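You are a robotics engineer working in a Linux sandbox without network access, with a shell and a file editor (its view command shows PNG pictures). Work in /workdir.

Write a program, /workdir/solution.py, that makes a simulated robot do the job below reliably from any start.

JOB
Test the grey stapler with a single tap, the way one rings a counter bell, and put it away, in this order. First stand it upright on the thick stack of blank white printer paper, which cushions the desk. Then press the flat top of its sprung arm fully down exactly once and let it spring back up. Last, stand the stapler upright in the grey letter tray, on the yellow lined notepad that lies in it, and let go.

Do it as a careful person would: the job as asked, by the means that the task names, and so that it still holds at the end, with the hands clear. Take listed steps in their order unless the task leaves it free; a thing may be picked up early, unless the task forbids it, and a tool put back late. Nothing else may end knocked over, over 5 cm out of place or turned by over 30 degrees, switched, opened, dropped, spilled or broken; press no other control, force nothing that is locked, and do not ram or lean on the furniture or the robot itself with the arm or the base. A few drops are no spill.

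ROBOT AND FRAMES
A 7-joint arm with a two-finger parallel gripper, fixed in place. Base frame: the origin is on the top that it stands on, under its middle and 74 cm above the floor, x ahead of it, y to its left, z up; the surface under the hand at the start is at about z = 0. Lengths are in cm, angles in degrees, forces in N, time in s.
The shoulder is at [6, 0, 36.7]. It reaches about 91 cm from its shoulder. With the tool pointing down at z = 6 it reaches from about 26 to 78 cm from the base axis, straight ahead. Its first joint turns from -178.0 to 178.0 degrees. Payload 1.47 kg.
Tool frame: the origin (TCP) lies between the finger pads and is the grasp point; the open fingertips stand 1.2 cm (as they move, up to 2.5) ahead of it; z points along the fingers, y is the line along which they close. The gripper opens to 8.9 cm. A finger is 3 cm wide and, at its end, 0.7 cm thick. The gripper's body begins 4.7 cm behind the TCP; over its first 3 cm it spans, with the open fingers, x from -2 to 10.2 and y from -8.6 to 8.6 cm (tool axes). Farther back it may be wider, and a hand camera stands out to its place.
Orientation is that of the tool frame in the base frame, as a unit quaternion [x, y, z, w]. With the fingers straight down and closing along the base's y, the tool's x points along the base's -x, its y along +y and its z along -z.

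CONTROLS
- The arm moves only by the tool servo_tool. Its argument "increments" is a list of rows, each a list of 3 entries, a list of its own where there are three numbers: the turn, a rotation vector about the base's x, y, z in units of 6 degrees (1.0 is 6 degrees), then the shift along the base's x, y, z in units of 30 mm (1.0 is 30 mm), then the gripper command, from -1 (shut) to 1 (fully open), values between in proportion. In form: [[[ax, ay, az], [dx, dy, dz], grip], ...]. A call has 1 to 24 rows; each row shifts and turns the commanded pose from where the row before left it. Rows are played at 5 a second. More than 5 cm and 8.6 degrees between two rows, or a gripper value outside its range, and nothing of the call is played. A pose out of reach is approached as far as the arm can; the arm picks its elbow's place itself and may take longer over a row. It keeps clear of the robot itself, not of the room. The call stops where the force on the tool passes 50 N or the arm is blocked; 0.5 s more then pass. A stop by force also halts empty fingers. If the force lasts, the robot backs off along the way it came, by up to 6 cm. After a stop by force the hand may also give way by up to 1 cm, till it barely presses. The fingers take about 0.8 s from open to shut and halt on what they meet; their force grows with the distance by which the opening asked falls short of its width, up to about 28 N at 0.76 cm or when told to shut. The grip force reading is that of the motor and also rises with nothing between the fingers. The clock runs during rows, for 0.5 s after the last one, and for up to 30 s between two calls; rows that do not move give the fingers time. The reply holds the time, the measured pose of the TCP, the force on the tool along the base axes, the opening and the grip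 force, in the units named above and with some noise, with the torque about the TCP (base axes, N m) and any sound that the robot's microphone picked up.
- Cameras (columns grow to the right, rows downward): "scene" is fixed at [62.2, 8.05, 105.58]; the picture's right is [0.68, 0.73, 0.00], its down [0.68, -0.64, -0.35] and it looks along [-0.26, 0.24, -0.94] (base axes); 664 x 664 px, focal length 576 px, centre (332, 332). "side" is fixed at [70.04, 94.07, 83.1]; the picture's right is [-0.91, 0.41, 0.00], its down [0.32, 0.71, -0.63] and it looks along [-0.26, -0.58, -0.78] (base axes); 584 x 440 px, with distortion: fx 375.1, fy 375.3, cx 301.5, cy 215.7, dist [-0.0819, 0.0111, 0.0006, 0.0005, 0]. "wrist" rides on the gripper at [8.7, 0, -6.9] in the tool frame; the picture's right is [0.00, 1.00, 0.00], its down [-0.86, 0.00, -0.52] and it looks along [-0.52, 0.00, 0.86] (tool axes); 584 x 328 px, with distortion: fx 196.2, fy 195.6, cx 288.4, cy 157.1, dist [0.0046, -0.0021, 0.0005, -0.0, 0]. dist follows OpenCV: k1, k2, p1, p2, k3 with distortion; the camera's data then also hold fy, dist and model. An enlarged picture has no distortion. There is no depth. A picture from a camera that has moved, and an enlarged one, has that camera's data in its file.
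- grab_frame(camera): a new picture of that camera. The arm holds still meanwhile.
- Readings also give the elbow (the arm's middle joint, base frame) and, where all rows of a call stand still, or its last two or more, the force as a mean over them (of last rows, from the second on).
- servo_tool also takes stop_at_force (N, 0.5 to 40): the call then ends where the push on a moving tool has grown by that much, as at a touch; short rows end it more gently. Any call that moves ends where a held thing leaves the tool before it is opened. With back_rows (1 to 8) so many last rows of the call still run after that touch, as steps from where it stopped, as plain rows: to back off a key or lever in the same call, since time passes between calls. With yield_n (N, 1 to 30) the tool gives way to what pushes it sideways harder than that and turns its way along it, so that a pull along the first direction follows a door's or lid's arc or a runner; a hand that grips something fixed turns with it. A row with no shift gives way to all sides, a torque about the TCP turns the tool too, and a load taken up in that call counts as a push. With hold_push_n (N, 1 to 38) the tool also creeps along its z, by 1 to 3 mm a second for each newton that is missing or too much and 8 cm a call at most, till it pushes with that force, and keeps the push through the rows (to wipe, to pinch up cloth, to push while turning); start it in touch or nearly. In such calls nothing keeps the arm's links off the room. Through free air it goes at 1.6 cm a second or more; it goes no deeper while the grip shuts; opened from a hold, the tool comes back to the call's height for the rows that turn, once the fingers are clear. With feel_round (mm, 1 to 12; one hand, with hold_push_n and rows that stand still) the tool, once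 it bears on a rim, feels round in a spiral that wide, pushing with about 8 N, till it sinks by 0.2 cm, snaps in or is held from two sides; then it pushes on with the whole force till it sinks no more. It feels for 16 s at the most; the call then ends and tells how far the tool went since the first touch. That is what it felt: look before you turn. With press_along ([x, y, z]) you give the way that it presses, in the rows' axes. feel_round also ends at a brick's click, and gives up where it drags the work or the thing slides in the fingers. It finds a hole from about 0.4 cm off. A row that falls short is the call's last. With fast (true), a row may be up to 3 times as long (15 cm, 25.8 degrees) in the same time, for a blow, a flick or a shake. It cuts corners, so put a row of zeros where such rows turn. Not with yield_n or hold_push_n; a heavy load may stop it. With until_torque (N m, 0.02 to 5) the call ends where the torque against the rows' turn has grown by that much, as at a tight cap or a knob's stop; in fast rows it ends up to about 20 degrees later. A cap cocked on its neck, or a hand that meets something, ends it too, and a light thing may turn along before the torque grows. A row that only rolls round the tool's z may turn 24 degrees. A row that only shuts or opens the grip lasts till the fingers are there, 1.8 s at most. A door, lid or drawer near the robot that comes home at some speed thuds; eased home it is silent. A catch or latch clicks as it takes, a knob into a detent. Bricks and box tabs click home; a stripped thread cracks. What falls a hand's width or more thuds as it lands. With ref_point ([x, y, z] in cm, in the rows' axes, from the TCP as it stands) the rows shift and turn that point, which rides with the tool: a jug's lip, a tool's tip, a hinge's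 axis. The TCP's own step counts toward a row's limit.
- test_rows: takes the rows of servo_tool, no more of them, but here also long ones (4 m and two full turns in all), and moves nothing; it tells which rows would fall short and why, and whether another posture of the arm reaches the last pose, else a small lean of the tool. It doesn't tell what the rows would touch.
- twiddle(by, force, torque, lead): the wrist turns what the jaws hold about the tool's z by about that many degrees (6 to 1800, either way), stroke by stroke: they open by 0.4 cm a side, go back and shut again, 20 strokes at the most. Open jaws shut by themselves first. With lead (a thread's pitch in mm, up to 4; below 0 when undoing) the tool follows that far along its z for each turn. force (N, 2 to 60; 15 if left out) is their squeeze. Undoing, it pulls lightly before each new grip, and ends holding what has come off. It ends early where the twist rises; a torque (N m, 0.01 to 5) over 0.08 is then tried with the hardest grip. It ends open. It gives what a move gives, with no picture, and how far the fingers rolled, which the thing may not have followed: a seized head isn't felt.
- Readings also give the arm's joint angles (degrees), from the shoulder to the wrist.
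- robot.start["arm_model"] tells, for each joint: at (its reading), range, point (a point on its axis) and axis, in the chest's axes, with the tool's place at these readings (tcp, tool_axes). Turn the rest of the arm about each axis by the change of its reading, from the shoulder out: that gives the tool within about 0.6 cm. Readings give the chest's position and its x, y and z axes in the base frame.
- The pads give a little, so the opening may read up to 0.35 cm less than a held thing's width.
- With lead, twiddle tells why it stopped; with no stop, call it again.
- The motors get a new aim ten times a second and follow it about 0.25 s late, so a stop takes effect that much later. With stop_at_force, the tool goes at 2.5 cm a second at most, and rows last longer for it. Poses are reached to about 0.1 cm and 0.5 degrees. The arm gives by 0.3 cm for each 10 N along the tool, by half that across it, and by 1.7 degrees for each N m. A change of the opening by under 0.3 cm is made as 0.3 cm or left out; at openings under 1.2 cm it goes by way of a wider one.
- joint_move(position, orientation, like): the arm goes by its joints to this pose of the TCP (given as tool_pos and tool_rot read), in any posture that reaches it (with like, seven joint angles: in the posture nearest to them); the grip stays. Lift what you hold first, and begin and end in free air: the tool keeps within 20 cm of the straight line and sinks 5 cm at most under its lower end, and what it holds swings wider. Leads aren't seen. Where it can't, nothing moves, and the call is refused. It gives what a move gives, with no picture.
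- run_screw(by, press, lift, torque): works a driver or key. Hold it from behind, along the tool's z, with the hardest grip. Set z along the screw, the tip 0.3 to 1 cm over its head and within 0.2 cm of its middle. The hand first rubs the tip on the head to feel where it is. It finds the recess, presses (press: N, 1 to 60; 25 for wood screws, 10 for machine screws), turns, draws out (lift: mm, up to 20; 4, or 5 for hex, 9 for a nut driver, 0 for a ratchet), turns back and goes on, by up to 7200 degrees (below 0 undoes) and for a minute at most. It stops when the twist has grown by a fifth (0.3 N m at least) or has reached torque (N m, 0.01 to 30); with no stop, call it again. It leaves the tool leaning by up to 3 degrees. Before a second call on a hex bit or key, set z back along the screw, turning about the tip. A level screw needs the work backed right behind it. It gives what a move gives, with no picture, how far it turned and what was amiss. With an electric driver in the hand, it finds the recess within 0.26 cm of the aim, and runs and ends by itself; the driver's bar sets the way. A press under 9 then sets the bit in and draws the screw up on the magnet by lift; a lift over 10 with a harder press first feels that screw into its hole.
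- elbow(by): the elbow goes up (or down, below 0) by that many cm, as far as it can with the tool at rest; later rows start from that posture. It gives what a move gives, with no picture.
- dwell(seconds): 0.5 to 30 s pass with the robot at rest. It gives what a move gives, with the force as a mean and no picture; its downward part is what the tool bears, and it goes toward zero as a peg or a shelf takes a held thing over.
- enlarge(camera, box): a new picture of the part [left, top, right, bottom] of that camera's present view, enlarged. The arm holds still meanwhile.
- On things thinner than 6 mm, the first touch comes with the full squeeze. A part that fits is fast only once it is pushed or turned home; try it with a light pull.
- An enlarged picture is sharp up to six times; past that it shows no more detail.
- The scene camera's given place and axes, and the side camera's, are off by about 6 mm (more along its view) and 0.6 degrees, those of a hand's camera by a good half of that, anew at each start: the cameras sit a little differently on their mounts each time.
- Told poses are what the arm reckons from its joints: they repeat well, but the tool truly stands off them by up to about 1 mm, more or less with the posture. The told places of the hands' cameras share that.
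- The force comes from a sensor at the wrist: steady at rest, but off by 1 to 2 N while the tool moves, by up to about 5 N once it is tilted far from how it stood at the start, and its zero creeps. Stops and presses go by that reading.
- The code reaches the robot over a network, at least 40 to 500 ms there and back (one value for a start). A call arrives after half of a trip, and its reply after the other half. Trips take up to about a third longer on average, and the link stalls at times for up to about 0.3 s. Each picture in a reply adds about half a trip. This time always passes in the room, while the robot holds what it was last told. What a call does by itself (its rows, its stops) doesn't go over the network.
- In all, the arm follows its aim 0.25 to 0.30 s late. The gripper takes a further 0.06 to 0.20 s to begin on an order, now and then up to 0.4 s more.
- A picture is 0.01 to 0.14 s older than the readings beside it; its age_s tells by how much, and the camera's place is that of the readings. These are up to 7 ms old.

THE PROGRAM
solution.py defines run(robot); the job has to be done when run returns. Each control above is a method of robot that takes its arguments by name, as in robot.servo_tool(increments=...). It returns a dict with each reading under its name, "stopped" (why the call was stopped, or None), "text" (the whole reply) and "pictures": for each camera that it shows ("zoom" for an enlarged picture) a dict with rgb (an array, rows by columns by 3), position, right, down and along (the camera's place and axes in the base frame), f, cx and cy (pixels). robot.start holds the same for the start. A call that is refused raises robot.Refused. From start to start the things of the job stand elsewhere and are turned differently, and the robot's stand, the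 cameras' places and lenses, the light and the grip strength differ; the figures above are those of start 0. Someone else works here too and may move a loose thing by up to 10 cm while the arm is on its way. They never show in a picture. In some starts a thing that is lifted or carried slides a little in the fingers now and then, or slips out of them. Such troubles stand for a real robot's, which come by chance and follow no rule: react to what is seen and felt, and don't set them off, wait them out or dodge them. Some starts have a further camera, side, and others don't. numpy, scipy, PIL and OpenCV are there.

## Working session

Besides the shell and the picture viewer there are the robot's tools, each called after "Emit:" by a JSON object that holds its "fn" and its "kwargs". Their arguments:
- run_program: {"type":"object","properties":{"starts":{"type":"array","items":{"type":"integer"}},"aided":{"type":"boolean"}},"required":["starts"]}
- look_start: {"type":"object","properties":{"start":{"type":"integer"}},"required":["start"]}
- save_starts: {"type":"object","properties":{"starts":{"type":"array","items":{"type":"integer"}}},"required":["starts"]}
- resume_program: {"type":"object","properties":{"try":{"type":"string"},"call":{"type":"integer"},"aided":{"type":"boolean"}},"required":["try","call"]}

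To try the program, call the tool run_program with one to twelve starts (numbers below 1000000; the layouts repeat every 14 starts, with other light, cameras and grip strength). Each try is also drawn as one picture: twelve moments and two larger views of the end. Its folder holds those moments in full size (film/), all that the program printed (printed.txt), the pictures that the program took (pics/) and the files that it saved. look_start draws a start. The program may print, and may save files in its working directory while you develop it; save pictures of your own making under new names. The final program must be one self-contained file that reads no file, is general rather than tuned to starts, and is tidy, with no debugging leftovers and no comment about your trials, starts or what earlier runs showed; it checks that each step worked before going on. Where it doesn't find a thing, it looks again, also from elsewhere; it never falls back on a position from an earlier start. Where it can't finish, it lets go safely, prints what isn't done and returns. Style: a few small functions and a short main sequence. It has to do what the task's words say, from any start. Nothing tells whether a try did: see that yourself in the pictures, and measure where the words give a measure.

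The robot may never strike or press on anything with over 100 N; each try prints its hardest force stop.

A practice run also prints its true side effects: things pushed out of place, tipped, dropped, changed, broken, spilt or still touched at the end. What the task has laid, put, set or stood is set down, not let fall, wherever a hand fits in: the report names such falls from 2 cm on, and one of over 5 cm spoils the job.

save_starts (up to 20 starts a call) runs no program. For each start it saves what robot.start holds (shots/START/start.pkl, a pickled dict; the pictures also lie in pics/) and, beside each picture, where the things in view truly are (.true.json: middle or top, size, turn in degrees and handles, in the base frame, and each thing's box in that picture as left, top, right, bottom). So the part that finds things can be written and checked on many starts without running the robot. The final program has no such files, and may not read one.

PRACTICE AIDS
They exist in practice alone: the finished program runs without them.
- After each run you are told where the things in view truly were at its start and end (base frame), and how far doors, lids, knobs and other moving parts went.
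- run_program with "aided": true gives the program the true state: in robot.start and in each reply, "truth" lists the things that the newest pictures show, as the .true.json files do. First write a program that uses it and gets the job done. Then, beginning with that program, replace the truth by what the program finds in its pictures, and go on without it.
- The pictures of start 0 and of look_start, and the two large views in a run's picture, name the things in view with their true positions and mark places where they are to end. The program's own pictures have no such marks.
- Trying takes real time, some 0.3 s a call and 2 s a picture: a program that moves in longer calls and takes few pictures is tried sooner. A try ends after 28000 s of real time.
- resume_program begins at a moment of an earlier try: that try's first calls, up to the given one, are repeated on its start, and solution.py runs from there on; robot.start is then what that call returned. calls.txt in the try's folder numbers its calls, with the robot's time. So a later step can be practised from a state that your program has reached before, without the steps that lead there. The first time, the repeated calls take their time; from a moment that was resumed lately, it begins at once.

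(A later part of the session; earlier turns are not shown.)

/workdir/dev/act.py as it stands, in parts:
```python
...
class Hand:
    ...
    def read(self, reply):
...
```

```bash
cd /workdir/dev; cat act.py; cat harness.py
```

```text
OPEN, AROUND, SHUT = 8.9, 6.0, 0.0   # finger openings
GRIP_HEIGHT = 4.2                    # of the grasp point over the stapler's foot
TAP_SPOT = np.array([4.0, 0.0, 5.6])  # the flat top of the arm, in the stapler's axes
FINGERTIP = 2.6                      # of shut fingers, ahead of the TCP
LOW, HIGH = 4.7, 10.0                # carrying heights of the foot: it clears the paper, or the tray, even if it sinks
SURE, LIKELY = 0.45, 0.3             # scores of a fit


class Unfinished(Exception):
    pass


def bearing(point):
    return angle_of(point - SHOULDER)


def distance(point, other=SHOULDER):
    return np.linalg.norm((point - other)[:2])


def tool_axes(heading, lean=0.0, roll=0.0):
    """Fingers down, the camera's side toward heading, the fingertips leaning that way."""
    return turned(heading, -lean, 180 + roll)


def wrist_at(pos, heading, lean):
    fingers = tool_axes(heading, lean)[:, 2]
    outward = np.cross(np.cross(fingers, level(bearing(pos))), fingers)
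    return pos - 24.7 * fingers - 7.6 * outward / np.linalg.norm(outward)


def lean_in_reach(pos, heading, wanted):
    """The lean nearest to the wanted one that brings the wrist neither too near to the shoulder nor too far."""
    def cost(lean):
        wrist = wrist_at(pos, heading, lean)
        return abs(lean - wanted) + 20 * max(18.5 - distance(wrist), np.linalg.norm(wrist - SHOULDER) - 64, 0)
    return min(np.arange(-30.0, 45.1), key=cost)


class Hand:
    """The arm with its gripper and its camera."""

    def __init__(self, robot):
        self.robot = robot
        self.opening = robot.start["finger_gap"]
        self.mount = None
        self.heading = bearing(np.array(robot.start["tool_pos"])) - robot.start["joint angles"][6]
        self.read(robot.start)

    def read(self, reply):
        self.reply = reply
        self.pos = np.array(reply["tool_pos"], float)
        self.rot = Rotation.from_quat(reply["tool_rot"]).as_matrix()
        self.gap = reply["finger_gap"]
        yaw, pitch, roll = Rotation.from_matrix(self.rot).as_euler("ZYX", degrees=True)
        self.heading += wrap(yaw - self.heading)
        self.lean, self.roll = -pitch, wrap(roll - 180)

    def row(self, shift=(0, 0, 0), turn=(0, 0, 0)):
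        return [[float(a) / 6 for a in turn], [float(s) / 3 for s in shift], 2 * self.opening / OPEN - 1]

    def play(self, rows, **options):
        self.read(self.robot.servo_tool(increments=rows, **options))

    def move(self, pos, heading=None, lean=None, roll=0.0, speed=15.0, **options):
        """Goes straight to a pose; tells whether it got there."""
        start = np.array([self.heading, self.lean, self.roll])
        end = np.array([self.heading if heading is None else heading, self.lean if lean is None else lean, roll])
        count = int(max(np.linalg.norm(pos - self.pos) * 5 / speed, np.linalg.norm(end - start) / 7)) + 1
        axes = [tool_axes(*a) for a in np.linspace(start, end, count + 1)]
        rows = [self.row((pos - self.pos) / count, Rotation.from_matrix(b @ a.T).as_rotvec(degrees=True))
                for a, b in zip(axes, axes[1:])]
        for first in range(0, count, 24):
            self.play(rows[first:first + 24], **options)
            if self.reply["stopped"]:
                return False
        return np.linalg.norm(pos - self.pos) < 0.8 and abs(end[0] - self.heading) < 3

    def reaches(self, way, heading, lean):
        """Tells, without moving, whether the hand could go along these points."""
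        turn = Rotation.from_matrix(tool_axes(heading, lean) @ self.rot.T).as_rotvec(degrees=True)
        first, *others = np.diff([self.pos, *way], axis=0)
        return "fall short" not in self.robot.test_rows(increments=[self.row(first, turn), *map(self.row, others)])["text"]

    def rise(self, height):
        if self.pos[2] < height - 0.5:
            self.move(np.append(self.pos[:2], height), roll=self.roll)

    def grip(self, opening):
        if opening != self.opening:
            self.opening = opening
            self.play([self.row()])

    def holds(self):
        return self.opening == SHUT and self.gap > 2.3 and "left the tool" not in str(self.reply["stopped"])

    def straighten(self):
        """Brings an elbow that has swung to the side back over the arm, where all joints have room."""
        joints = self.reply["joint angles"]
        if abs(joints[2]) > 40:
            self.read(self.robot.elbow(by=30))
            like = [float(bearing(self.pos)), 10, 0, joints[3], 0, 50, float(bearing(self.pos) - self.heading)]
            try:
                self.read(self.robot.joint_move(position=self.reply["tool_pos"], orientation=self.reply["tool_rot"], like=like))
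            except self.robot.Refused:
                pass

    def look(self, camera="wrist", fingers=True):
        view = View(self.robot.grab_frame(camera=camera)["pictures"][camera])
        if camera == "wrist" and self.mount:
            view.eye, view.axes = self.pos + self.rot @ self.mount.pos, self.mount.rot @ self.rot.T
            view.hide([part @ self.rot.T + self.pos for part in hand_shape(self.gap)[:5 if fingers else 1]])
        return view

    def find_mount(self):
        """Where the camera truly sits on the hand, from where it shows the open fingertips."""
        view, tool = self.look(), Pose(self.pos, self.rot, 0)
        seen = align(view, view.light, fingertip_edges, tool, 1.8 * np.eye(6)[:3], 0.3, 0.03, (1, 0.5, 0.25, 0.1, 0.04))
        return Pose((view.eye - (seen if seen.score > SURE else tool).pos) @ self.rot, view.axes @ self.rot, seen.score)

    def prepare(self):
        """Turns the camera's side outward and finds the camera's mount, against two backgrounds."""
        self.grip(OPEN)
        first = self.find_mount()
        self.move(self.pos, bearing(self.pos), 0)
        self.straighten()
        self.mount = max(first, self.find_mount(), key=lambda mount: mount.score)

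    def cameras(self):
        return [c for c in ("scene", "side", "wrist") if c in self.robot.start["pictures"]]

    def work_area(self):
        """Where the scene camera's axis meets the desk."""
        camera = self.robot.start["pictures"]["scene"]
        return camera["position"] - camera["along"] * camera["position"][2] / camera["along"][2]

    def look_down_on(self, point, height=20.0, heading=None):
        """Takes the open hand to where its camera has a good view of a point."""
        lean = np.clip(distance(point) - 50, 0, 30)
        heading = bearing(point) if heading is None else heading
        self.rise(min(height, 18))
        self.grip(max(self.opening, AROUND))
        self.move(np.append((point + (1.7 - lean / 3) * level(heading))[:2], height), heading, lean)
        self.straighten()
        return self.look()


def axis_heading(pose):
    """The direction of a thing's long axis, away from the robot."""
    return bearing(pose.pos) + wrap(angle_of(pose.rot[:, 0]) - bearing(pose.pos), 180)


def upright(stapler):
    return stapler.rot[2, 2] > 0.97


def body(stapler):
    return [np.vstack([COVER, FOOT]) @ stapler.rot.T + stapler.pos]


def margin_on(sheet, place, points):
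    """How far inside a sheet's outline the points lie; below zero, outside."""
    return ([sheet.length / 2, sheet.width / 2] - np.abs((np.atleast_2d(points) - place.pos) @ place.rot)[:, :2]).min()


def top_under(desk, point):
    return max([s.top for s in (PAPER, PAD) if s in desk and margin_on(s, desk[s], point) > 0], default=0.0)


def spot_thing(view, desk, thing, centre, radius, rolls=(0,)):
    """The best fit of a thing in one picture, or None."""
    if thing != STAPLER:
        if STAPLER in desk:
            view.hide(body(desk[STAPLER]), 9)
        fits = find_sheet(view, thing, centre, radius)
    else:
        fits = find_stapler(view, np.append(centre[:2], top_under(desk, centre)), radius, rolls)
        if fits and top_under(desk, fits[0].pos) != top_under(desk, centre):
            fits = find_stapler(view, np.append(fits[0].pos[:2], top_under(desk, fits[0].pos)), 4, rolls)
    return fits[0] if fits and fits[0].score > LIKELY else None


def guesses(hand, desk, thing):
    """Places where a thing may be: where it was, then what the cameras show with the arm in several places."""
    if thing in desk:
        yield desk.pop(thing)
    centre = hand.work_area()
    outward = level(bearing(centre))
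    for swing in (None, 35, -35, 0):
        if swing is not None:
            hand.look_down_on(SHOULDER + 45 * outward @ turned(swing), 34)
        fits = [spot_thing(hand.look(camera), desk, thing, centre, 55, RESTS) for camera in hand.cameras()]
        yield from sorted((f for f in fits if f and 15 < distance(f.pos) < 100), key=lambda f: -f.score)


def look_closely(hand, thing, pose):
    """A sheet from above; the stapler from above and aside, where its nose differs from its hinge."""
    if thing != STAPLER:
        return hand.look_down_on(pose.pos)
    heading = axis_heading(pose)
    aside = [pose.pos + 15 * level(heading + side) for side in (90, -90)]
    return hand.look_down_on(min(aside, key=lambda p: abs(distance(p) - 50)), heading=heading)


def locate(hand, desk, thing):
    """Finds a thing and confirms it from close by."""
    for guess in guesses(hand, desk, thing):
        seen = spot_thing(look_closely(hand, thing, guess), desk, thing, guess.pos, 14, RESTS)
        if seen and (distance(seen.pos, guess.pos) > 4 or abs(seen.rot[:, 0] @ guess.rot[:, 0]) < 0.9):
            seen = spot_thing(look_closely(hand, thing, seen), desk, thing, seen.pos, 5, RESTS)
        if seen and seen.score > SURE:
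            desk[thing] = seen
            return seen
    raise Unfinished(f"the {NAMES[thing]} was not found")


def still_there(hand, desk):
    """Looks at the stapler from where the hand is; tells whether it stands about where it was last seen."""
    view, before = hand.look(), desk[STAPLER]
    same = fit_stapler(view, before, sliding(before, 0.65, 4))
    other = spot_thing(view, desk, STAPLER, before.pos, 11)
    note("still", same, "true", true_pose())
    moved = other and other.score > same.score + 0.1 and distance(other.pos, same.pos) > 1.2
    desk[STAPLER] = other if moved else same
    return not moved and same.score > LIKELY


def pad_plan(pad):
    """The least lean that reaches the pad; with it, how far short of the middles to grip and to set down."""
    heading = bearing(pad.pos) + wrap(angle_of(pad.rot[:, 1]) - bearing(pad.pos), 180)
    for effort in np.linspace(0.3, 1, 15):
        lean, grip_short, short = 42 * effort, 1.5 * effort, 2.3 * max(2 * effort - 1, 0)
        spot = pad.pos - short * level(heading)
        wrist = wrist_at(spot - grip_short * level(heading) + GRIP_HEIGHT * UP, heading, lean)
        if np.linalg.norm(wrist - SHOULDER) < 63:
            break
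    return lean, grip_short, spot, heading


def paper_plan(paper, pad):
    """The middle of the stack, with the stapler along it and turned a little toward the tray."""
    along = bearing(pad.pos) + wrap(angle_of(paper.rot[:, 0]) - bearing(pad.pos), 180)
    return 0.0, 0.0, paper.pos, along + np.clip(bearing(pad.pos) - along, -25, 25)


def plan(desk, sheet):
    return pad_plan(desk[PAD]) if sheet is PAD else paper_plan(desk[PAPER], desk[PAD])


def in_room(hand, held):
    return Pose(hand.pos + hand.rot @ held.pos, hand.rot @ held.rot, held.score)


def in_hand(hand, pose):
    return Pose((pose.pos - hand.pos) @ hand.rot, hand.rot.T @ pose.rot, pose.score)


def centred(held):
    """A pose in the tool's axes, once the fingers have squared the stapler up between them."""
    across = np.array([0, np.sign(held.rot[1, 1]), 0])
    nose = np.cross(across, held.rot[:, 2])
    nose /= np.linalg.norm(nose)
    return Pose(held.pos * [1, 0, 1], np.column_stack([nose, across, np.cross(nose, across)]), held.score)


def grasp_point(stapler, short):
    back = -short * level(axis_heading(stapler))
    return stapler.pos + back + (GRIP_HEIGHT + 0.13 * back @ stapler.rot[:, 0]) * UP


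def grasp_in_reach(hand, stapler, lean, short):
    """The wanted lean and grip or, close to the robot's base, another lean and a grip farther out."""
    heading = axis_heading(stapler)
    lean = lean_in_reach(grasp_point(stapler, short), heading, lean)
    for other_short, other_lean in product((short, -1.5, -3.0, -4.5), (lean, 0, -14, 14, -26, 26)):
        grasp = grasp_point(stapler, other_short)
        if hand.reaches([grasp + 5.5 * UP, grasp], heading, other_lean):
            return other_lean, other_short
    return lean, short


def roll_over(hand, desk):
    """Tips a toppled stapler a quarter turn toward its foot, by dragging the fingertips across its top."""
    stapler = desk[STAPLER]
    heading = axis_heading(stapler)
    way = level(heading + 90)
    if stapler.rot[2, 2] > -0.7:
        way, top = -np.sign(way @ stapler.rot[:, 2]) * way, stapler.pos + 1.9 * UP + 0.8 * stapler.rot[:, 2]
    else:
        middle = min((desk[s].pos for s in (PAPER, PAD) if s in desk), key=lambda p: distance(p, stapler.pos))
        way, top = np.sign(way @ (middle - stapler.pos)) * way, stapler.pos
    lean = lean_in_reach(top, heading, 0)
    touch = top - FINGERTIP * tool_axes(heading, lean)[:, 2]
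    hand.grip(SHUT)
    if hand.move(touch + 4 * UP, heading, lean) and not hand.move(touch - 1.3 * UP, speed=1.0, stop_at_force=2):
        hand.play([hand.row()] * 2 + [hand.row(0.21 * way)] * 22, hold_push_n=5, press_along=[0, 0, -1])
    hand.rise(18)


def pick_up(hand, desk, wanted_lean, wanted_short):
    """Grips the stapler by the sides of its cover; gives its pose in the tool's axes."""
    for _ in range(6):
        stapler = locate(hand, desk, STAPLER)
        if not upright(stapler):
            raise Unfinished("the stapler lies on its side")
        hand.grip(AROUND)
        lean, short = grasp_in_reach(hand, stapler, wanted_lean, wanted_short)
        note("grasp", wanted_lean, wanted_short, "->", lean, short)
        if (hand.move(grasp_point(stapler, short) + 5.5 * UP, axis_heading(stapler), lean) and still_there(hand, desk)
                and hand.move(grasp_point(desk[STAPLER], short), speed=1.5, stop_at_force=2.5)
                and still_there(hand, desk)):
            hand.grip(SHUT)
            if 3.0 < hand.gap < 4.1:
                return check_hold(hand.look(fingers=False), hand, centred(in_hand(hand, desk[STAPLER])))
            hand.grip(AROUND)
    raise Unfinished("the stapler could not be gripped")


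def check_hold(view, hand, held):
    """The stapler's pose in the fingers, where it may have slid or pivoted."""
    freedoms = np.array([[*level(hand.heading), 0, 0, 0], [*UP, 0, 0, 0], [0, 0, 0, *hand.rot[:, 1] * 7]])
    same = fit_held_stapler(view, in_room(hand, held), list(0.1 * freedoms))
    fits = []
    for pitch, sink in product((0, -10, 10, -20, 20), (0, 1.0, 2.2)):
        start = in_room(hand, Pose(turned(0, pitch) @ held.pos, turned(0, pitch) @ held.rot, 0))
        fits.append(fit_held_stapler(view, start._replace(pos=start.pos - sink * UP), list(freedoms)))
    best = max(fits, key=lambda p: p.score)
    note("hold", in_hand(hand, same), in_hand(hand, best), "true", true_held(hand))
    return in_hand(hand, best if best.score > same.score + 0.06 else same)


def near_tray_wall(desk, foot):
    return max(margin_on(TRAY, desk[PAD], p) for p in foot) > -1.5 and margin_on(PAD, desk[PAD], foot) < 0.5


def carry(hand, desk, held, pos, heading, lean):
    """One leg of the held stapler's way to above a place: low over the desk, higher from the tray's wall on."""
    way = np.linspace([*hand.pos[:2], hand.heading, hand.lean], [*pos[:2], heading, lean], 25)
    feet = [(FOOT @ held.rot.T + held.pos) @ tool_axes(*w[2:]).T + [*w[:2], 0] for w in way]
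    wall = next((k for k, foot in enumerate(feet) if near_tray_wall(desk, foot[::3])), 25)
    height, end = (HIGH, 24) if wall < 6 else (LOW, wall - 1)
    if hand.pos[2] + feet[0][:, 2].min() < height - 0.6:
        end = 0
    hand.move(np.append(way[end, :2], height - feet[end][:, 2].min()), *way[end, 2:], speed=10)


def tool_over(held, spot, heading):
    """The tool's place, heading and lean that stand the held stapler on a spot, as level as the arm's reach allows."""
    lean = np.degrees(np.arctan2(held.rot[0, 2], -held.rot[2, 2]))
    lean = lean_in_reach(spot - tool_axes(heading, lean) @ held.pos, heading, lean)
    foot = (FOOT @ held.rot.T + held.pos) @ tool_axes(heading, lean).T
    return spot - [*foot.mean(axis=0)[:2], foot[:, 2].min()], heading, lean


def lower(hand, pos):
    """Goes down gently till the held stapler rests on something; tells whether that was where it should be."""
    for _ in range(8):
        before = hand.pos[2]
        if hand.move(pos - 0.8 * UP, speed=1.0, stop_at_force=2) or not hand.holds():
            return False
        if hand.pos[2] < pos[2] + 0.5 or hand.pos[2] > before - 0.2:
            break
    return hand.pos[2] < pos[2] + 1.3


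def sheet_moved(view, desk, sheet):
    """Looks past the held stapler; takes the sheet's new place if it is clearly elsewhere."""
    seen = spot_thing(view, desk, sheet, desk[sheet].pos, 12)
    same = fit_sheet(view, sheet, desk[sheet])
    note("sheet", same)
    if seen and seen.score > max(SURE, same.score) + 0.1 and abs(seen.rot[:, 0] @ same.rot[:, 0]) > 0.8:
        desk[sheet] = seen
    return desk[sheet] is seen


def put_back(hand, desk, held, place):
    """Takes a stapler that is no longer held safely back to the place it was lifted from."""
    for _ in range(3):
        if hand.holds() and distance(in_room(hand, held).pos, place.pos) > 3:
            carry(hand, desk, held, *tool_over(held, place.pos, axis_heading(place)))


def deliver(hand, desk, sheet, gripped):
    """Carries the stapler to a sheet and lets go; tells whether it was set down there.

    If it slides on the way, or sits in the fingers in an unknown way, it is put down for a new grip.
    """
    held, origin = gripped, in_room(hand, gripped)
    for _ in range(9):
        carry(hand, desk, held, *tool_over(held, *plan(desk, sheet)[2:]))
        if not hand.holds():
            break
        view = hand.look(fingers=False)
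        held = check_hold(view, hand, held)
        desk[STAPLER] = in_room(hand, held)
        if held.score < SURE:
            break
        pos, _, lean = tool_over(held, *plan(desk, sheet)[2:])
        if distance(pos, hand.pos) > 5 and np.linalg.norm(held.pos - gripped.pos) > 1.3:
            put_back(hand, desk, held, origin)
            break
        view.hide([part @ hand.rot.T + hand.pos for part in hand_shape(hand.gap)])
        if distance(pos, hand.pos) > 1.0 or abs(lean - hand.lean) > 3 or sheet_moved(view, desk, sheet):
            continue
        if lower(hand, pos):
            hand.grip(AROUND)
            return upright(desk[STAPLER])
    desk[STAPLER] = in_room(hand, held)
    let_go(hand)
    return False


def let_go(hand):
    """Lowers what is held till it rests, opens the fingers and lifts the hand clear."""
    if hand.holds():
        lower(hand, np.append(hand.pos[:2], GRIP_HEIGHT))
    hand.grip(AROUND)
    hand.rise(18)


def stands_on(hand, desk, sheet):
    """Looks whether the stapler stands upright with its whole foot on a sheet."""
    stapler = locate(hand, desk, STAPLER)
    place = locate(hand, desk, sheet)
    return upright(stapler) and margin_on(sheet, place, FOOT @ stapler.rot.T + stapler.pos) > -0.3


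def stand_on(hand, desk, sheet):
    locate(hand, desk, sheet)
    for _ in range(5):
        set_down = deliver(hand, desk, sheet, pick_up(hand, desk, *plan(desk, sheet)[:2]))
        if stands_on(hand, desk, sheet) and set_down:
            return
    raise Unfinished(f"the stapler could not be stood on the {NAMES[sheet]}")


def press(hand, desk):
    """Presses the arm to its stop and lifts the fingers again in one stroke; tells whether it went down."""
    heading = axis_heading(desk[STAPLER])
    for opening in (AROUND, SHUT):
        stapler = desk[STAPLER]
        over = stapler.pos + stapler.rot @ TAP_SPOT + (FINGERTIP + 1.0) * UP
        hand.grip(opening)
        if not (hand.move(over, heading, 0) and still_there(hand, desk)):
            return False
    stroke = 0.3 * stapler.rot[:, 0] - UP
    hand.play([hand.row(0.3 * stroke)] * 13 + [hand.row(-1.5 * stroke)] * 3, stop_at_force=13, back_rows=3)
    depth = over[2] + 4.5 - hand.pos[2]
    note("tap", round(depth, 2), hand.reply.get("heard"))
    return "thud" in str(hand.reply.get("heard")) or 1.9 < depth < 3.2


def tap(hand, desk):
    for _ in range(4):
        if press(hand, desk):
            return
        if not stands_on(hand, desk, PAPER):
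            stand_on(hand, desk, PAPER)
    raise Unfinished("the stapler's arm could not be pressed down")


def run(robot):
    hand, desk = Hand(robot), {}
    to_do = ["standing the stapler on the paper stack", "tapping it", "standing it on the notepad"]
    try:
        hand.prepare()
        locate(hand, desk, PAD)
        stand_on(hand, desk, PAPER)
        to_do.pop(0)
        tap(hand, desk)
        to_do.pop(0)
        stand_on(hand, desk, PAD)
    except (Unfinished, robot.Refused) as reason:
        let_go(hand)
        print(f"Stopped: {reason}. Not done: {', '.join(to_do)}.")


# ---- development harness ----
import pickle, sys, traceback
_log = open("log.txt", "w"); _recs = []; _last = {}
def _fmt(x):
    if isinstance(x, Pose):
        e = Rotation.from_matrix(x.rot).as_euler("ZYX", degrees=True)
        return f"<{np.round(x.pos,1).tolist()} {np.round(e).astype(int).tolist()} {x.score:.2f}>"
    return str(x)
def note(*a):
    print("  #", *map(_fmt, a), file=_log, flush=True)
def _truth():
    q = _last.get("stapler"); p = _last.get("printer paper stack")
    return (f"S{q['centre']} y{q['yaw']:.0f} t{q['tilt']} arm {_last.get('stapler arm',{}).get('now')}" if q else "") + (f" P{p['centre'][:2]}" if p else "") + (f" N{_last['notepad']['centre'][:2]}" if "notepad" in _last else "")
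def true_pose(T=None):
    T = T or _last; q = T.get("stapler"); a = T.get("stapler arm")
    if not q or not a: return None
    y = -np.array(a["axis"], float); y /= np.linalg.norm(y)
    d = np.array(a["handles"][0]) - a["pivot"]; d -= y * (d @ y); d /= np.linalg.norm(d)
    if np.cross(d, y) @ (np.array(a["centre"]) - q["centre"]) < 0: y = -y
    R = np.c_[d, y, np.cross(d, y)] @ turned(0, 17.7 - a["now"])
    return Pose(np.array(q["centre"]) - 1.6 * R[:, 2], R, 0)
def true_held(hand):
    p = true_pose(); return p and in_hand(hand, p)
class _Spy:
    def __init__(s, r): s.r = r; s.start = r.start; s.Refused = r.Refused; s.n = 0; s.st = {a: b for a, b in r.start.items() if a not in ("pictures", "truth")}
    def __getattr__(s, name):
        def call(**k):
            t = getattr(s.r, name)(**k); s.n += 1
            _last.update({x["name"]: x for x in t.get("truth", [])})
            f = sys._getframe(1); who = []
            while f and f.f_code.co_name not in ("run", "_run"): who.append(f.f_code.co_name); f = f.f_back
            who = ">".join(w for w in who[::-1] if w not in ("play", "stand_on", "<listcomp>"))
            if name == "grab_frame":
                _recs.append(dict(n=s.n, who=who, cam=k["camera"], mount=_hand[0].mount and tuple(_hand[0].mount), pic=t["pictures"][k["camera"]], st=s.st,
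                                  truth={a: b for a, b in _last.items() if a in ("stapler", "stapler arm", "printer paper stack", "letter tray", "notepad")}))
                print(s.n, who, k["camera"], file=_log, flush=True)
            elif "tool_pos" in t:
                s.st = {a: b for a, b in t.items() if a not in ("pictures", "truth")}
                e = Rotation.from_quat(t["tool_rot"]).as_euler("ZYX", degrees=True)
                print(s.n, who, t["time"], np.round(t["tool_pos"], 1).tolist(), f"h{e[0]:.0f} l{-e[1]:.0f} r{wrap(e[2]-180):.0f}", "F", t["contact_force"], "g", t["finger_gap"], _truth(),
                      "J", np.round(t["joint angles"]).astype(int).tolist(), (t["stopped"] or "")[:70], t.get("heard", ""), file=_log, flush=True)
            return t
        return call
_hand = []
_init = Hand.__init__
def _init2(self, robot): _hand.append(self); _init(self, robot)
Hand.__init__ = _init2
_spot = spot_thing
def spot_thing(view, desk, thing, *a, **k):
    r = _spot(view, desk, thing, *a, **k); note("spot", NAMES[thing], r); return r
_run = run
def run(robot):
    try: _run(_Spy(robot))
    except Exception:
        traceback.print_exc(file=_log); _log.flush(); raise
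    finally:
        for r in _recs: r["pic"] = dict(r["pic"], rgb=cv2.imencode(".png", r["pic"]["rgb"])[1])
        pickle.dump(_recs, open("recs.pkl", "wb"))
```

```bash
cd /workdir/dev; cat t13.py; echo ------; cat ev1.py; echo ------; cat rec.py; echo -----; cat common.py; echo ----; cat sm.py; cat lg.sh; ls /workdir /workdir/runs 2>/dev/null | head -150
```

```text
from rec import *
import time
P={'020_start49':[(100,98),(104,95),(128,130),(132,130)],'022_start43':[(35,37),(41,39)],'024_start57':[(64,70),(67,70)],'024_start58':[(69,75),(72,75)],'024_start64':[(75,78),(88,91),(101,104)]}
for run,ps in P.items():
    R=recs(run)
    for a,b in ps:
        T=true_pose(R[a]['truth']); top=0 if T.pos[2]<2.3 and T.rot[2,2]>-0.7 else 1.2
        def ok(f): return abs(f.rot[:,2]@T.rot[:,2]-1)<0.1 and np.linalg.norm(f.pos-T.pos)<1.6
        line=f'{run} {a},{b}'
        for i,j in ((a,b),(b,a)):
            v,w=view_of(R[i]),view_of(R[j])
            F=find_stapler(v,np.append(T.pos[:2],top),14,RESTS)
            G=[f._replace(score=(f.score*fit_stapler(w,f,sliding(f,0.6,3)).score)**.5) for f in F]
            m=lambda L,c:max([f.score for f in L if ok(f)==c],default=0)
            line+=' | one: %.2f vs %.2f (upr %.2f) two: %.2f vs %.2f'%(m(F,True),m(F,False),max(f.score for f in F if f.rot[2,2]>.9),m(G,True),m(G,False))
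        print(line)
------
import sys,time
from common import *
from see import *
from multiprocessing import Pool
cv2.setNumThreads(1)
cam=sys.argv[1];what=sys.argv[2]
def one(s):
    d=load(s);T=truth(s);v=View(d['pictures'][cam]);t0=time.time()
    if cam=='wrist':
        R=Rotation.from_quat(d['tool_rot']).as_matrix();v.hide([p@R.T+d['tool_pos'] for p in hand_shape(d['finger_gap'])])
    if what=='s':
        f=find_stapler(v,np.array([45,20,0.]),50);t=T['stapler'];c=t['centre'];y=t['yaw']+180;per=360
    elif what=='p':
        f=find_sheet(v,PAPER,np.array([45,20,0.]),50);t=T['printer paper stack'];c=t['centre'];y=t['yaw']+90;per=180
    else:
        f=find_sheet(v,PAD,np.array([55,25,0.]),55);t=T['letter tray'];c=np.array(t['top'])+2.2*level(t['yaw']-90);y=t['yaw']+93;per=180
    e=[(p.pos[:2]-c[:2],wrap(angle_of(p.rot[:,0])-y,per),p.score) for p in f]
    good=[x for x in e if np.linalg.norm(x[0])<3 and abs(x[1])<10];flip=[x for x in e if np.linalg.norm(x[0])<3 and abs(x[1])>170]
    bad=[x for x in e if np.linalg.norm(x[0])>=4]
    g=lambda l:round(float(l[0][2]),2) if l else -1
    return s,g(good),g(flip),g(bad),(np.round(good[0][0],1).tolist(),round(good[0][1],1)) if good else None,round(time.time()-t0,1)
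if __name__=='__main__':
    r=Pool(2).map(one,range(int(sys.argv[3]) if len(sys.argv)>3 else 60))
    a=np.array([x[1:4] for x in r]);print(cam,what,'good pct',np.percentile(a[:,0],[0,10,25,50,100]).round(2),'bad pct',np.percentile(a[:,2],[50,90,100]).round(2),'flipwins',int((a[:,1]>a[:,0]).sum()),'t',r[0][-1])
    E=np.array([x[4][0]+[x[4][1]] for x in r if x[4]]);print('err mean',E.mean(0).round(2),'std',E.std(0).round(2),'max',abs(E).max(0))
    print(' '.join(f'{x[0]}:{x[1]}/{x[3]}' for x in r if max(x[1],x[2])<x[3]+.1 or max(x[1],x[2])<.45))
------
from common import *
exec(open('/workdir/dev/see.py').read()); exec(open('/workdir/dev/act.py').read())
_h=open('/workdir/dev/harness.py').read(); exec(_h[_h.index('def true_pose'):_h.index('class _Spy')])
def note(*a): pass
true_held=lambda h:None
def fmt(x):
    if x is None: return 'None'
    e = Rotation.from_matrix(x.rot).as_euler("ZYX", degrees=True)
    return f"<{np.round(x.pos,1).tolist()} {np.round(e).astype(int).tolist()} {x.score:.2f}>"
def recs(run):
    R=pickle.load(open(f'/workdir/runs/{run}/recs.pkl','rb'))
    for r in R: r['pic']['rgb']=cv2.imdecode(r['pic']['rgb'],1); r['run']=run
    d=R[0]; d=dict(d,pic=readpic(f'/workdir/runs/{run}/pics/000_wrist')); h=Hand(FakeRobot(d)); h.mount=h.find_mount()
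    for r in R: r['mount']=r.get('mount') or h.mount
    return {r['n']:r for r in R}
class FakeRobot:
    def __init__(s,r): s.r=r; s.start=r['st']
    def grab_frame(s,camera): return {'pictures':{camera:s.r['pic']}}
def hand_of(r):
    h=Hand(FakeRobot(r)); h.mount=Pose(r['mount'][0],r['mount'][1],0)
    if h.gap<4.2: h.opening=SHUT
    return h
def view_of(r,**k): return hand_of(r).look(r['cam'],**k)
def overlay(v,items,scale=1.5):
    rgb=v.camera['rgb'].copy(); rgb[v.clear==0]=rgb[v.clear==0]//4*3+np.array([0,50,0],np.uint8)
    big=cv2.resize(rgb,None,fx=scale,fy=scale,interpolation=cv2.INTER_CUBIC)
    for P,e,c in items:
        if P is None: continue
        for u in v.project(e(v,P)[0]): cv2.circle(big,(int((u[0]+.5)*scale),int((u[1]+.5)*scale)),2 if scale>2 else 1,c,-1)
    return big
-----
import json,pickle,numpy as np,cv2,glob,os
def load(s): return pickle.load(open(f'/workdir/shots/{s}/start.pkl','rb'))
def truth(s):
    out={}
    for f in glob.glob(f'/workdir/shots/{s}/pics/*.true.json'):
        for t in json.load(open(f))['things']: out.setdefault(t['name'],t)
    return out
def montage(ims,cols,path,size=None):
    if size: ims=[cv2.resize(i,size,interpolation=cv2.INTER_AREA) for i in ims]
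    ims=[i if i.ndim==3 else np.dstack([i]*3) for i in ims]
    h=max(i.shape[0] for i in ims); w=max(i.shape[1] for i in ims)
    rows=(len(ims)+cols-1)//cols
    M=np.zeros((rows*h,cols*w,3),np.uint8)
    for k,i in enumerate(ims): M[k//cols*h:k//cols*h+i.shape[0],k%cols*w:k%cols*w+i.shape[1]]=i
    cv2.imwrite(path,M[...,::-1])
def label(im,t):
    im=np.ascontiguousarray(im).copy(); cv2.putText(im,str(t),(5,25),0,0.9,(255,0,0),2); return im
def readpic(path):
    d=json.load(open(path+'.json')); d={k:(np.array(v) if isinstance(v,list) else v) for k,v in d.items()}
    d['rgb']=np.ascontiguousarray(cv2.imread(path+'.png')[...,::-1]); return d
def proj(p,P):
    d=np.asarray(P,float)-p['position']; z=d@p['along']
    x=(d@p['right'])/z;y=(d@p['down'])/z
    if 'dist' in p:
        k1,k2,p1,p2,k3=p['dist'];r2=x*x+y*y;g=1+k1*r2+k2*r2*r2
        x,y=x*g+2*p1*x*y+p2*(r2+2*x*x),y*g+p1*(r2+2*y*y)+2*p2*x*y
    return np.stack([p['cx']+p['f']*x-.5,p['cy']+p.get('fy',p['f'])*y-.5],-1)
def rect(p,o,ex,ey,xr,yr,s,grid=1):
    xs=np.arange(xr[0],xr[1],1/s);ys=np.arange(yr[1],yr[0],-1/s)
    X,Y=np.meshgrid(xs,ys);P=np.array(o)+X[...,None]*np.array(ex)+Y[...,None]*np.array(ey)
    u=proj(p,P).astype(np.float32);im=cv2.remap(p['rgb'],u[...,0],u[...,1],cv2.INTER_CUBIC)
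    if grid:
        ov=im.copy()
        for x in range(xr[0],xr[1],grid):
            cv2.line(ov,(int((x-xr[0])*s),0),(int((x-xr[0])*s),9999),(255,0,0),1);cv2.putText(ov,str(x),(int((x-xr[0])*s)+2,12),0,.4,(0,0,255))
        for y in range(yr[0],yr[1],grid):
            cv2.line(ov,(0,int((yr[1]-y)*s)),(9999,int((yr[1]-y)*s)),(255,0,0),1);cv2.putText(ov,str(y),(2,int((yr[1]-y)*s)-2),0,.4,(0,0,255))
        im=cv2.addWeighted(im,.6,ov,.4,0)
    return im
def draw(v,rgb,pose,edges,col=(255,0,0)):
    P,N,pol=edges(v,pose)
    for u in v.project(P): cv2.circle(rgb,(int(round(u[0])),int(round(u[1]))),1,col,-1)
    u=v.project(pose.pos);cv2.putText(rgb,'%.2f'%pose.score,(int(u[0]),int(u[1])),0,.6,col,2)
----
import sys,re,glob
for d in sorted(glob.glob('/workdir/runs/%s*/log.txt'%sys.argv[1])):
    L=open(d).read().split('\n'); print('==',d.split('/')[-2],len(L),open(d.replace('log','printed')).read().strip()[-80:])
    J=[list(map(int,re.search(r'J \[([^]]*)\]',l).group(1).split(','))) for l in L if ' J [' in l]
    print('  |j3|max',max(abs(j[2]) for j in J[4:]),'j6',min(j[5] for j in J),'j7',max(abs(j[6]) for j in J[4:]))
    f=lambda p:[re.search(r' ([-0-9.]*)>',l).group(1) for l in L if l.startswith('  # '+p)]
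    print('  still',*f('still'),'| sheet',*f('sheet'),'| tap',[l[8:20] for l in L if l.startswith('  # tap')])
    for k,l in enumerate(L):
        if l.startswith('  # hold'):
            P=re.findall(r'<\[([^]]*)\] \[([^]]*)\] ([-0-9.]*)>',l)
            v=[(float(a.split(',')[0]),float(a.split(',')[2]),int(b.split(',')[1]),c) for a,b,c in P]
            if len(v)<3 or abs(v[0][1]-v[2][1])>.45 or abs(v[0][2]-v[2][2])>3 or float(v[1][3])>float(v[0][3])+.05: print('  hold',L[k-1].split()[0],*v)
        elif l.startswith('  # still'):
            P=re.findall(r'<\[([^]]*)\] \[([^,]*),',l)
            if len(P)>1:
                a,b=[[float(x) for x in p[0].split(',')] for p in P]; e=((a[0]-b[0])**2+(a[1]-b[1])**2)**.5; t=(int(P[0][1])-int(P[1][1])+180)%360-180
                if e>.7 or abs(t)>4: print('  still-err',round(e,1),t)
        elif ' J [' in l and ('let_go' in l or ('stopped' in l and not re.search(r'lower.* t[012] arm -?0.0 ',l)) or ('thud' in l and 'press' not in l) or 'Traceback' in l):
            print('  ',re.sub(r' J \[[^]]*\]| [PN]\[[^]]*\]| in row.*?asked?| F \[[^]]*\]','',l).replace(', ',',')[:150])
        elif 'Error' in l: print(l)
sed -E 's/ J \[[^]]*\]//; s/ [PN]\[[^]]*\]//g; s/F \[([^]]*)\]/F[\1]/; s/, /,/g; s/stopped in row [0-9]+: the force on the tool changed.*/STOP/' /workdir/runs/$1/log.txt
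/workdir:
dev
pics
runs
shots
solution.py
start0

/workdir/runs:
002_start0
003_start0
004_start0
005_start1
005_start2
005_start7
005_start8
008_start1
009_start1
009_start3
009_start4
010_start1
010_start3
010_start4
011_start2
011_start3
012_start2
012_start3
012_start5
012_start6
012_start7
013_start14
013_start22
013_start23
013_start24
013_start25
013_start26
013_start27
014_start28
014_start29
014_start30
014_start31
014_start32
014_start33
014_start34
014_start35
014_start36
014_start37
014_start38
014_start39
015_start34
015_start36
015_start38
016_start50
016_start51
016_start52
017_start50
017_start51
017_start52
018_start38
019_start46
019_start52
019_start56
020_start40
020_start41
020_start42
020_start43
020_start44
020_start45
020_start47
020_start48
020_start49
020_start53
020_start54
020_start55
021_start43
021_start47
021_start48
021_start54
022_start43
022_start47
022_start54
023_start43
024_start57
024_start58
024_start63
024_start64
025_start64
```

```bash
cd /workdir/dev; diff see_v2.py see.py; cat exp_topple.py; cat pre.py
```

```text
18c18,20
< ANY_SIDE = (0, 90, -90)
---
> 
> # Ways in which the stapler may rest, by its roll: the height of its foot's middle, and the middle of what shows on top.
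> RESTS = {0: (0.0, [0, 0, 4.7]), 90: (1.9, [0, 1.1, 0.5]), -90: (1.9, [0, -1.1, 0.5]), 180: (5.5, [0, 0, 0])}
230a233,243
> def shade_of(light):
>     return cv2.dilate(cv2.blur(light, (5, 5)), np.ones((25, 25))) - light
> 
> 
> def black_bar(light, busy, clear):
>     """Responds to a black bar of the foot's length that stands alone."""
>     black = np.clip(shade_of(light) / 0.4 - 1.5, 0, 1) * clear
>     around = [window(black, 2, 1, s * 9.5, 0) + window(black, 12, 1, 0, s * 3.5) for s in (1, -1)]
>     return window(black, 15, 1) - sum(around) / 2
> 
> 
238c251
<     shade = cv2.dilate(cv2.blur(light, (5, 5)), np.ones((25, 25))) - light
---
>     shade = shade_of(light)
242a256,263
> def shades_along(view, pose, x, z):
>     """How much darker than its surroundings the stapler is, along three lines through these of its points."""
>     ring = np.array([level(a) for a in range(0, 360, 10)]) * [10, 6, 0] @ turned(angle_of(pose.rot[:, 0])).T
>     around = np.percentile(view.sample(view.light, view.project(ring + pose.pos)), 75)
>     pixels = view.project(np.array([np.c_[x, 0 * x + y, z] for y in (-0.5, 0, 0.5)]) @ pose.rot.T + pose.pos)
>     return around - view.sample(view.light, pixels)[:, view.sample(view.clear, pixels).min(axis=0) > 0.99]
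> 
> 
244,249c265,268
<     """From 0 to 1: the cover is smooth, and neither black nor brighter than the desk."""
<     spots = np.array([(x, y, 4.9 + 0.11 * x) for x in np.linspace(-5.5, 5.5, 23) for y in (-0.5, 0.0, 0.5)])
<     pixels = view.project(spots @ pose.rot.T + pose.pos)
<     cover = view.sample(view.light, pixels).reshape(23, 3)
<     seen = view.sample(view.clear, pixels).reshape(23, 3).min(axis=1) > 0.99
<     if seen.sum() < 6:
---
>     """From 0 to 1: the cover is a smooth grey and the foot is black, as far as they lie on top."""
>     x = np.linspace(-5.5, 5.5, 23)
>     cover, foot = shades_along(view, pose, x, 5.0 + 0.11 * x - 0.012 * x ** 2), shades_along(view, pose, x, 0 * x + 0.5)
>     if min(cover.size, foot.size) < 18:
251,254c270,273
<     ring = np.array([level(a) for a in range(0, 360, 10)]) * [10, 6, 0] @ turned(angle_of(pose.rot[:, 0])).T
<     shade = np.percentile(view.sample(view.light, view.project(ring + pose.pos)), 75) - np.median(cover[seen])
<     rough = np.abs(np.diff(cover[seen], axis=0)).mean()
<     return float(np.interp(shade, [0, 0.12, 0.65, 0.85], [0, 1, 1, 0]) * np.interp(rough, [0.05, 0.12], [1, 0]))
---
>     grey = np.interp(np.median(cover), [0, 0.12, 0.65, 0.85], [0, 1, 1, 0])
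>     smooth = np.interp(np.abs(np.diff(cover)).mean(), [0.05, 0.12], [1, 0])
>     black = np.interp(np.median(foot), [0.55, 0.8], [0, 1])
>     return float((grey * smooth if pose.rot[2, 2] > -0.7 else 1) * (black if pose.rot[2, 2] < 0.7 else 1))
268,269c287,288
< def find_stapler(view, centre, radius, rolls=(0,), count=6):
<     """The best fitting stapler on the top that holds centre: upright, or rolled on a side."""
---
> def find_stapler(view, centre, radius, rolls=(0,)):
>     """The best fitting staplers on the top that holds centre."""
273,274c292,294
<         cover, rest = turned(0, 0, roll) @ [0, 0, 4.7], 1.9 * UP * (roll != 0)
<         for bar in scan(view, [view.light, busy, view.clear], grey_bar, centre + rest + cover[2] * UP, radius, 6, count):
---
>         height, top = RESTS[roll][0], turned(0, 0, roll) @ RESTS[roll][1]
>         respond, count = (black_bar, 3) if roll else (grey_bar, 6)
>         for bar in scan(view, [view.light, busy, view.clear], respond, centre + (height + top[2]) * UP, radius, 6, count):
276c296
<                 fit = fit_stapler(view, Pose(bar.pos - rot @ cover, rot @ turned(0, 0, roll), 0))
---
>                 fit = fit_stapler(view, Pose(bar.pos - rot @ top, rot @ turned(0, 0, roll), 0))

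def survey(hand, desk):
    hand.rise(18); hand.grip(AROUND); hand.look("scene"); T = true_pose()
    for k in (1, -1, 0):
        h = axis_heading(T)
        p = T.pos + 15 * k * level(h + 90)
        if 26 < distance(p) < 88:
            hand.look_down_on(p, heading=h if k else None)
            if k: hand.look("scene")
    if "side" in hand.cameras(): hand.look("side")
    note("STATE", true_pose(), _last["stapler"]["tilt"])
def _run(robot):
    hand, desk = Hand(robot), {}
    hand.prepare(); locate(hand, desk, PAD); locate(hand, desk, PAPER)
    for sheet, roll in ((PAPER, 50), (PAD, -50)):
        held = pick_up(hand, desk, *plan(desk, sheet)[:2])
        for _ in range(5): carry(hand, desk, held, *tool_over(held, *plan(desk, sheet)[2:]))
        hand.move(np.append(hand.pos[:2], 7.5 if sheet is PAPER else 10.5), roll=roll, speed=8)
        hand.grip(AROUND)
        for _ in range(3):
            survey(hand, desk)
            desk[STAPLER] = true_pose()
            if desk[STAPLER].rot[2, 2] > 0.85: break
            roll_over(hand, desk)

# ---- test set-up: moves the stapler to an awkward place first ----
def _run(robot):
    hand, desk = Hand(robot), {}
    hand.prepare(); locate(hand, desk, PAD); locate(hand, desk, PAPER)
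    held = pick_up(hand, desk, 0, 0)
    paper = desk[PAPER]; way = (desk[STAPLER].pos - paper.pos) * [1, 1, 0]; way /= np.linalg.norm(way)
    edge = next(paper.pos + s * way for s in np.arange(0, 20, 0.2) if margin_on(PAPER, paper, paper.pos + s * way) < 0)
    k = int(round(paper.pos[0])) % 3
    spot, yaw = edge + (1.5, 3.0, 1.5)[k] * way, hand.heading + wrap(angle_of(way) + (0, 35, -55)[k] - hand.heading, 180)
    hand.move(np.append(hand.pos[:2], 9)); hand.move(spot - tool_axes(yaw, 0) @ held.pos + 2 * UP, yaw, 0)
    desk[STAPLER] = in_room(hand, held)
    let_go(hand)
    note("=== real run ===")
    note(stands_on(hand, desk, PAPER))
    stand_on(hand, desk, PAPER)
```

```bash
cd /workdir/dev; python3 - <<'E'
import re,glob,numpy as np
S=[]
for d in sorted(glob.glob('/workdir/runs/0[12]*/log.txt')):
    if not re.search(r'/(013|014|015|020)_',d): continue
    L=open(d).read().split('\n')
    for k,l in enumerate(L):
        if l.startswith('  # spot stapler') and 'look_closely' in L[k-1]:
            m=re.search(r' ([-0-9.]*)>',l); S.append((float(m.group(1)) if m else 0,d.split('/')[-2],L[k-1].split()[0]))
a=np.array([s[0] for s in S]); print(len(a),np.percentile(a,[0,2,5,10,25,50,75,100]))
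print(sorted(S)[:25])
E
time python3 ev1.py scene s 60
```

```text
74 [0.3    0.3836 0.5125 0.72   0.76   0.8    0.81   0.84  ]
[(0.3, '020_start49', '95'), (0.31, '020_start49', '93'), (0.47, '020_start49', '132'), (0.48, '020_start49', '128'), (0.53, '020_start49', '100'), (0.55, '020_start49', '104'), (0.71, '015_start34', '73'), (0.72, '015_start36', '71'), (0.72, '015_start38', '17'), (0.73, '020_start54', '19'), (0.73, '020_start54', '50'), (0.74, '020_start47', '68'), (0.74, '020_start48', '79'), (0.74, '020_start54', '36'), (0.74, '020_start54', '67'), (0.75, '015_start34', '19'), (0.75, '015_start38', '64'), (0.76, '020_start41', '75'), (0.76, '020_start42', '70'), (0.76, '020_start43', '67'), (0.76, '020_start44', '21'), (0.76, '020_start48', '19'), (0.76, '020_start53', '93'), (0.77, '020_start40', '19'), (0.77, '020_start40', '36')]
scene s good pct [0.56 0.68 0.71 0.76 0.83] bad pct [0.34 0.46 0.52] flipwins 10 t 0.3
err mean [-0.04  0.02 -0.02] std [0.81 0.95 0.63] max [2.  2.5 1.8]

real	0m10.121s
user	0m18.787s
sys	0m0.298s
```

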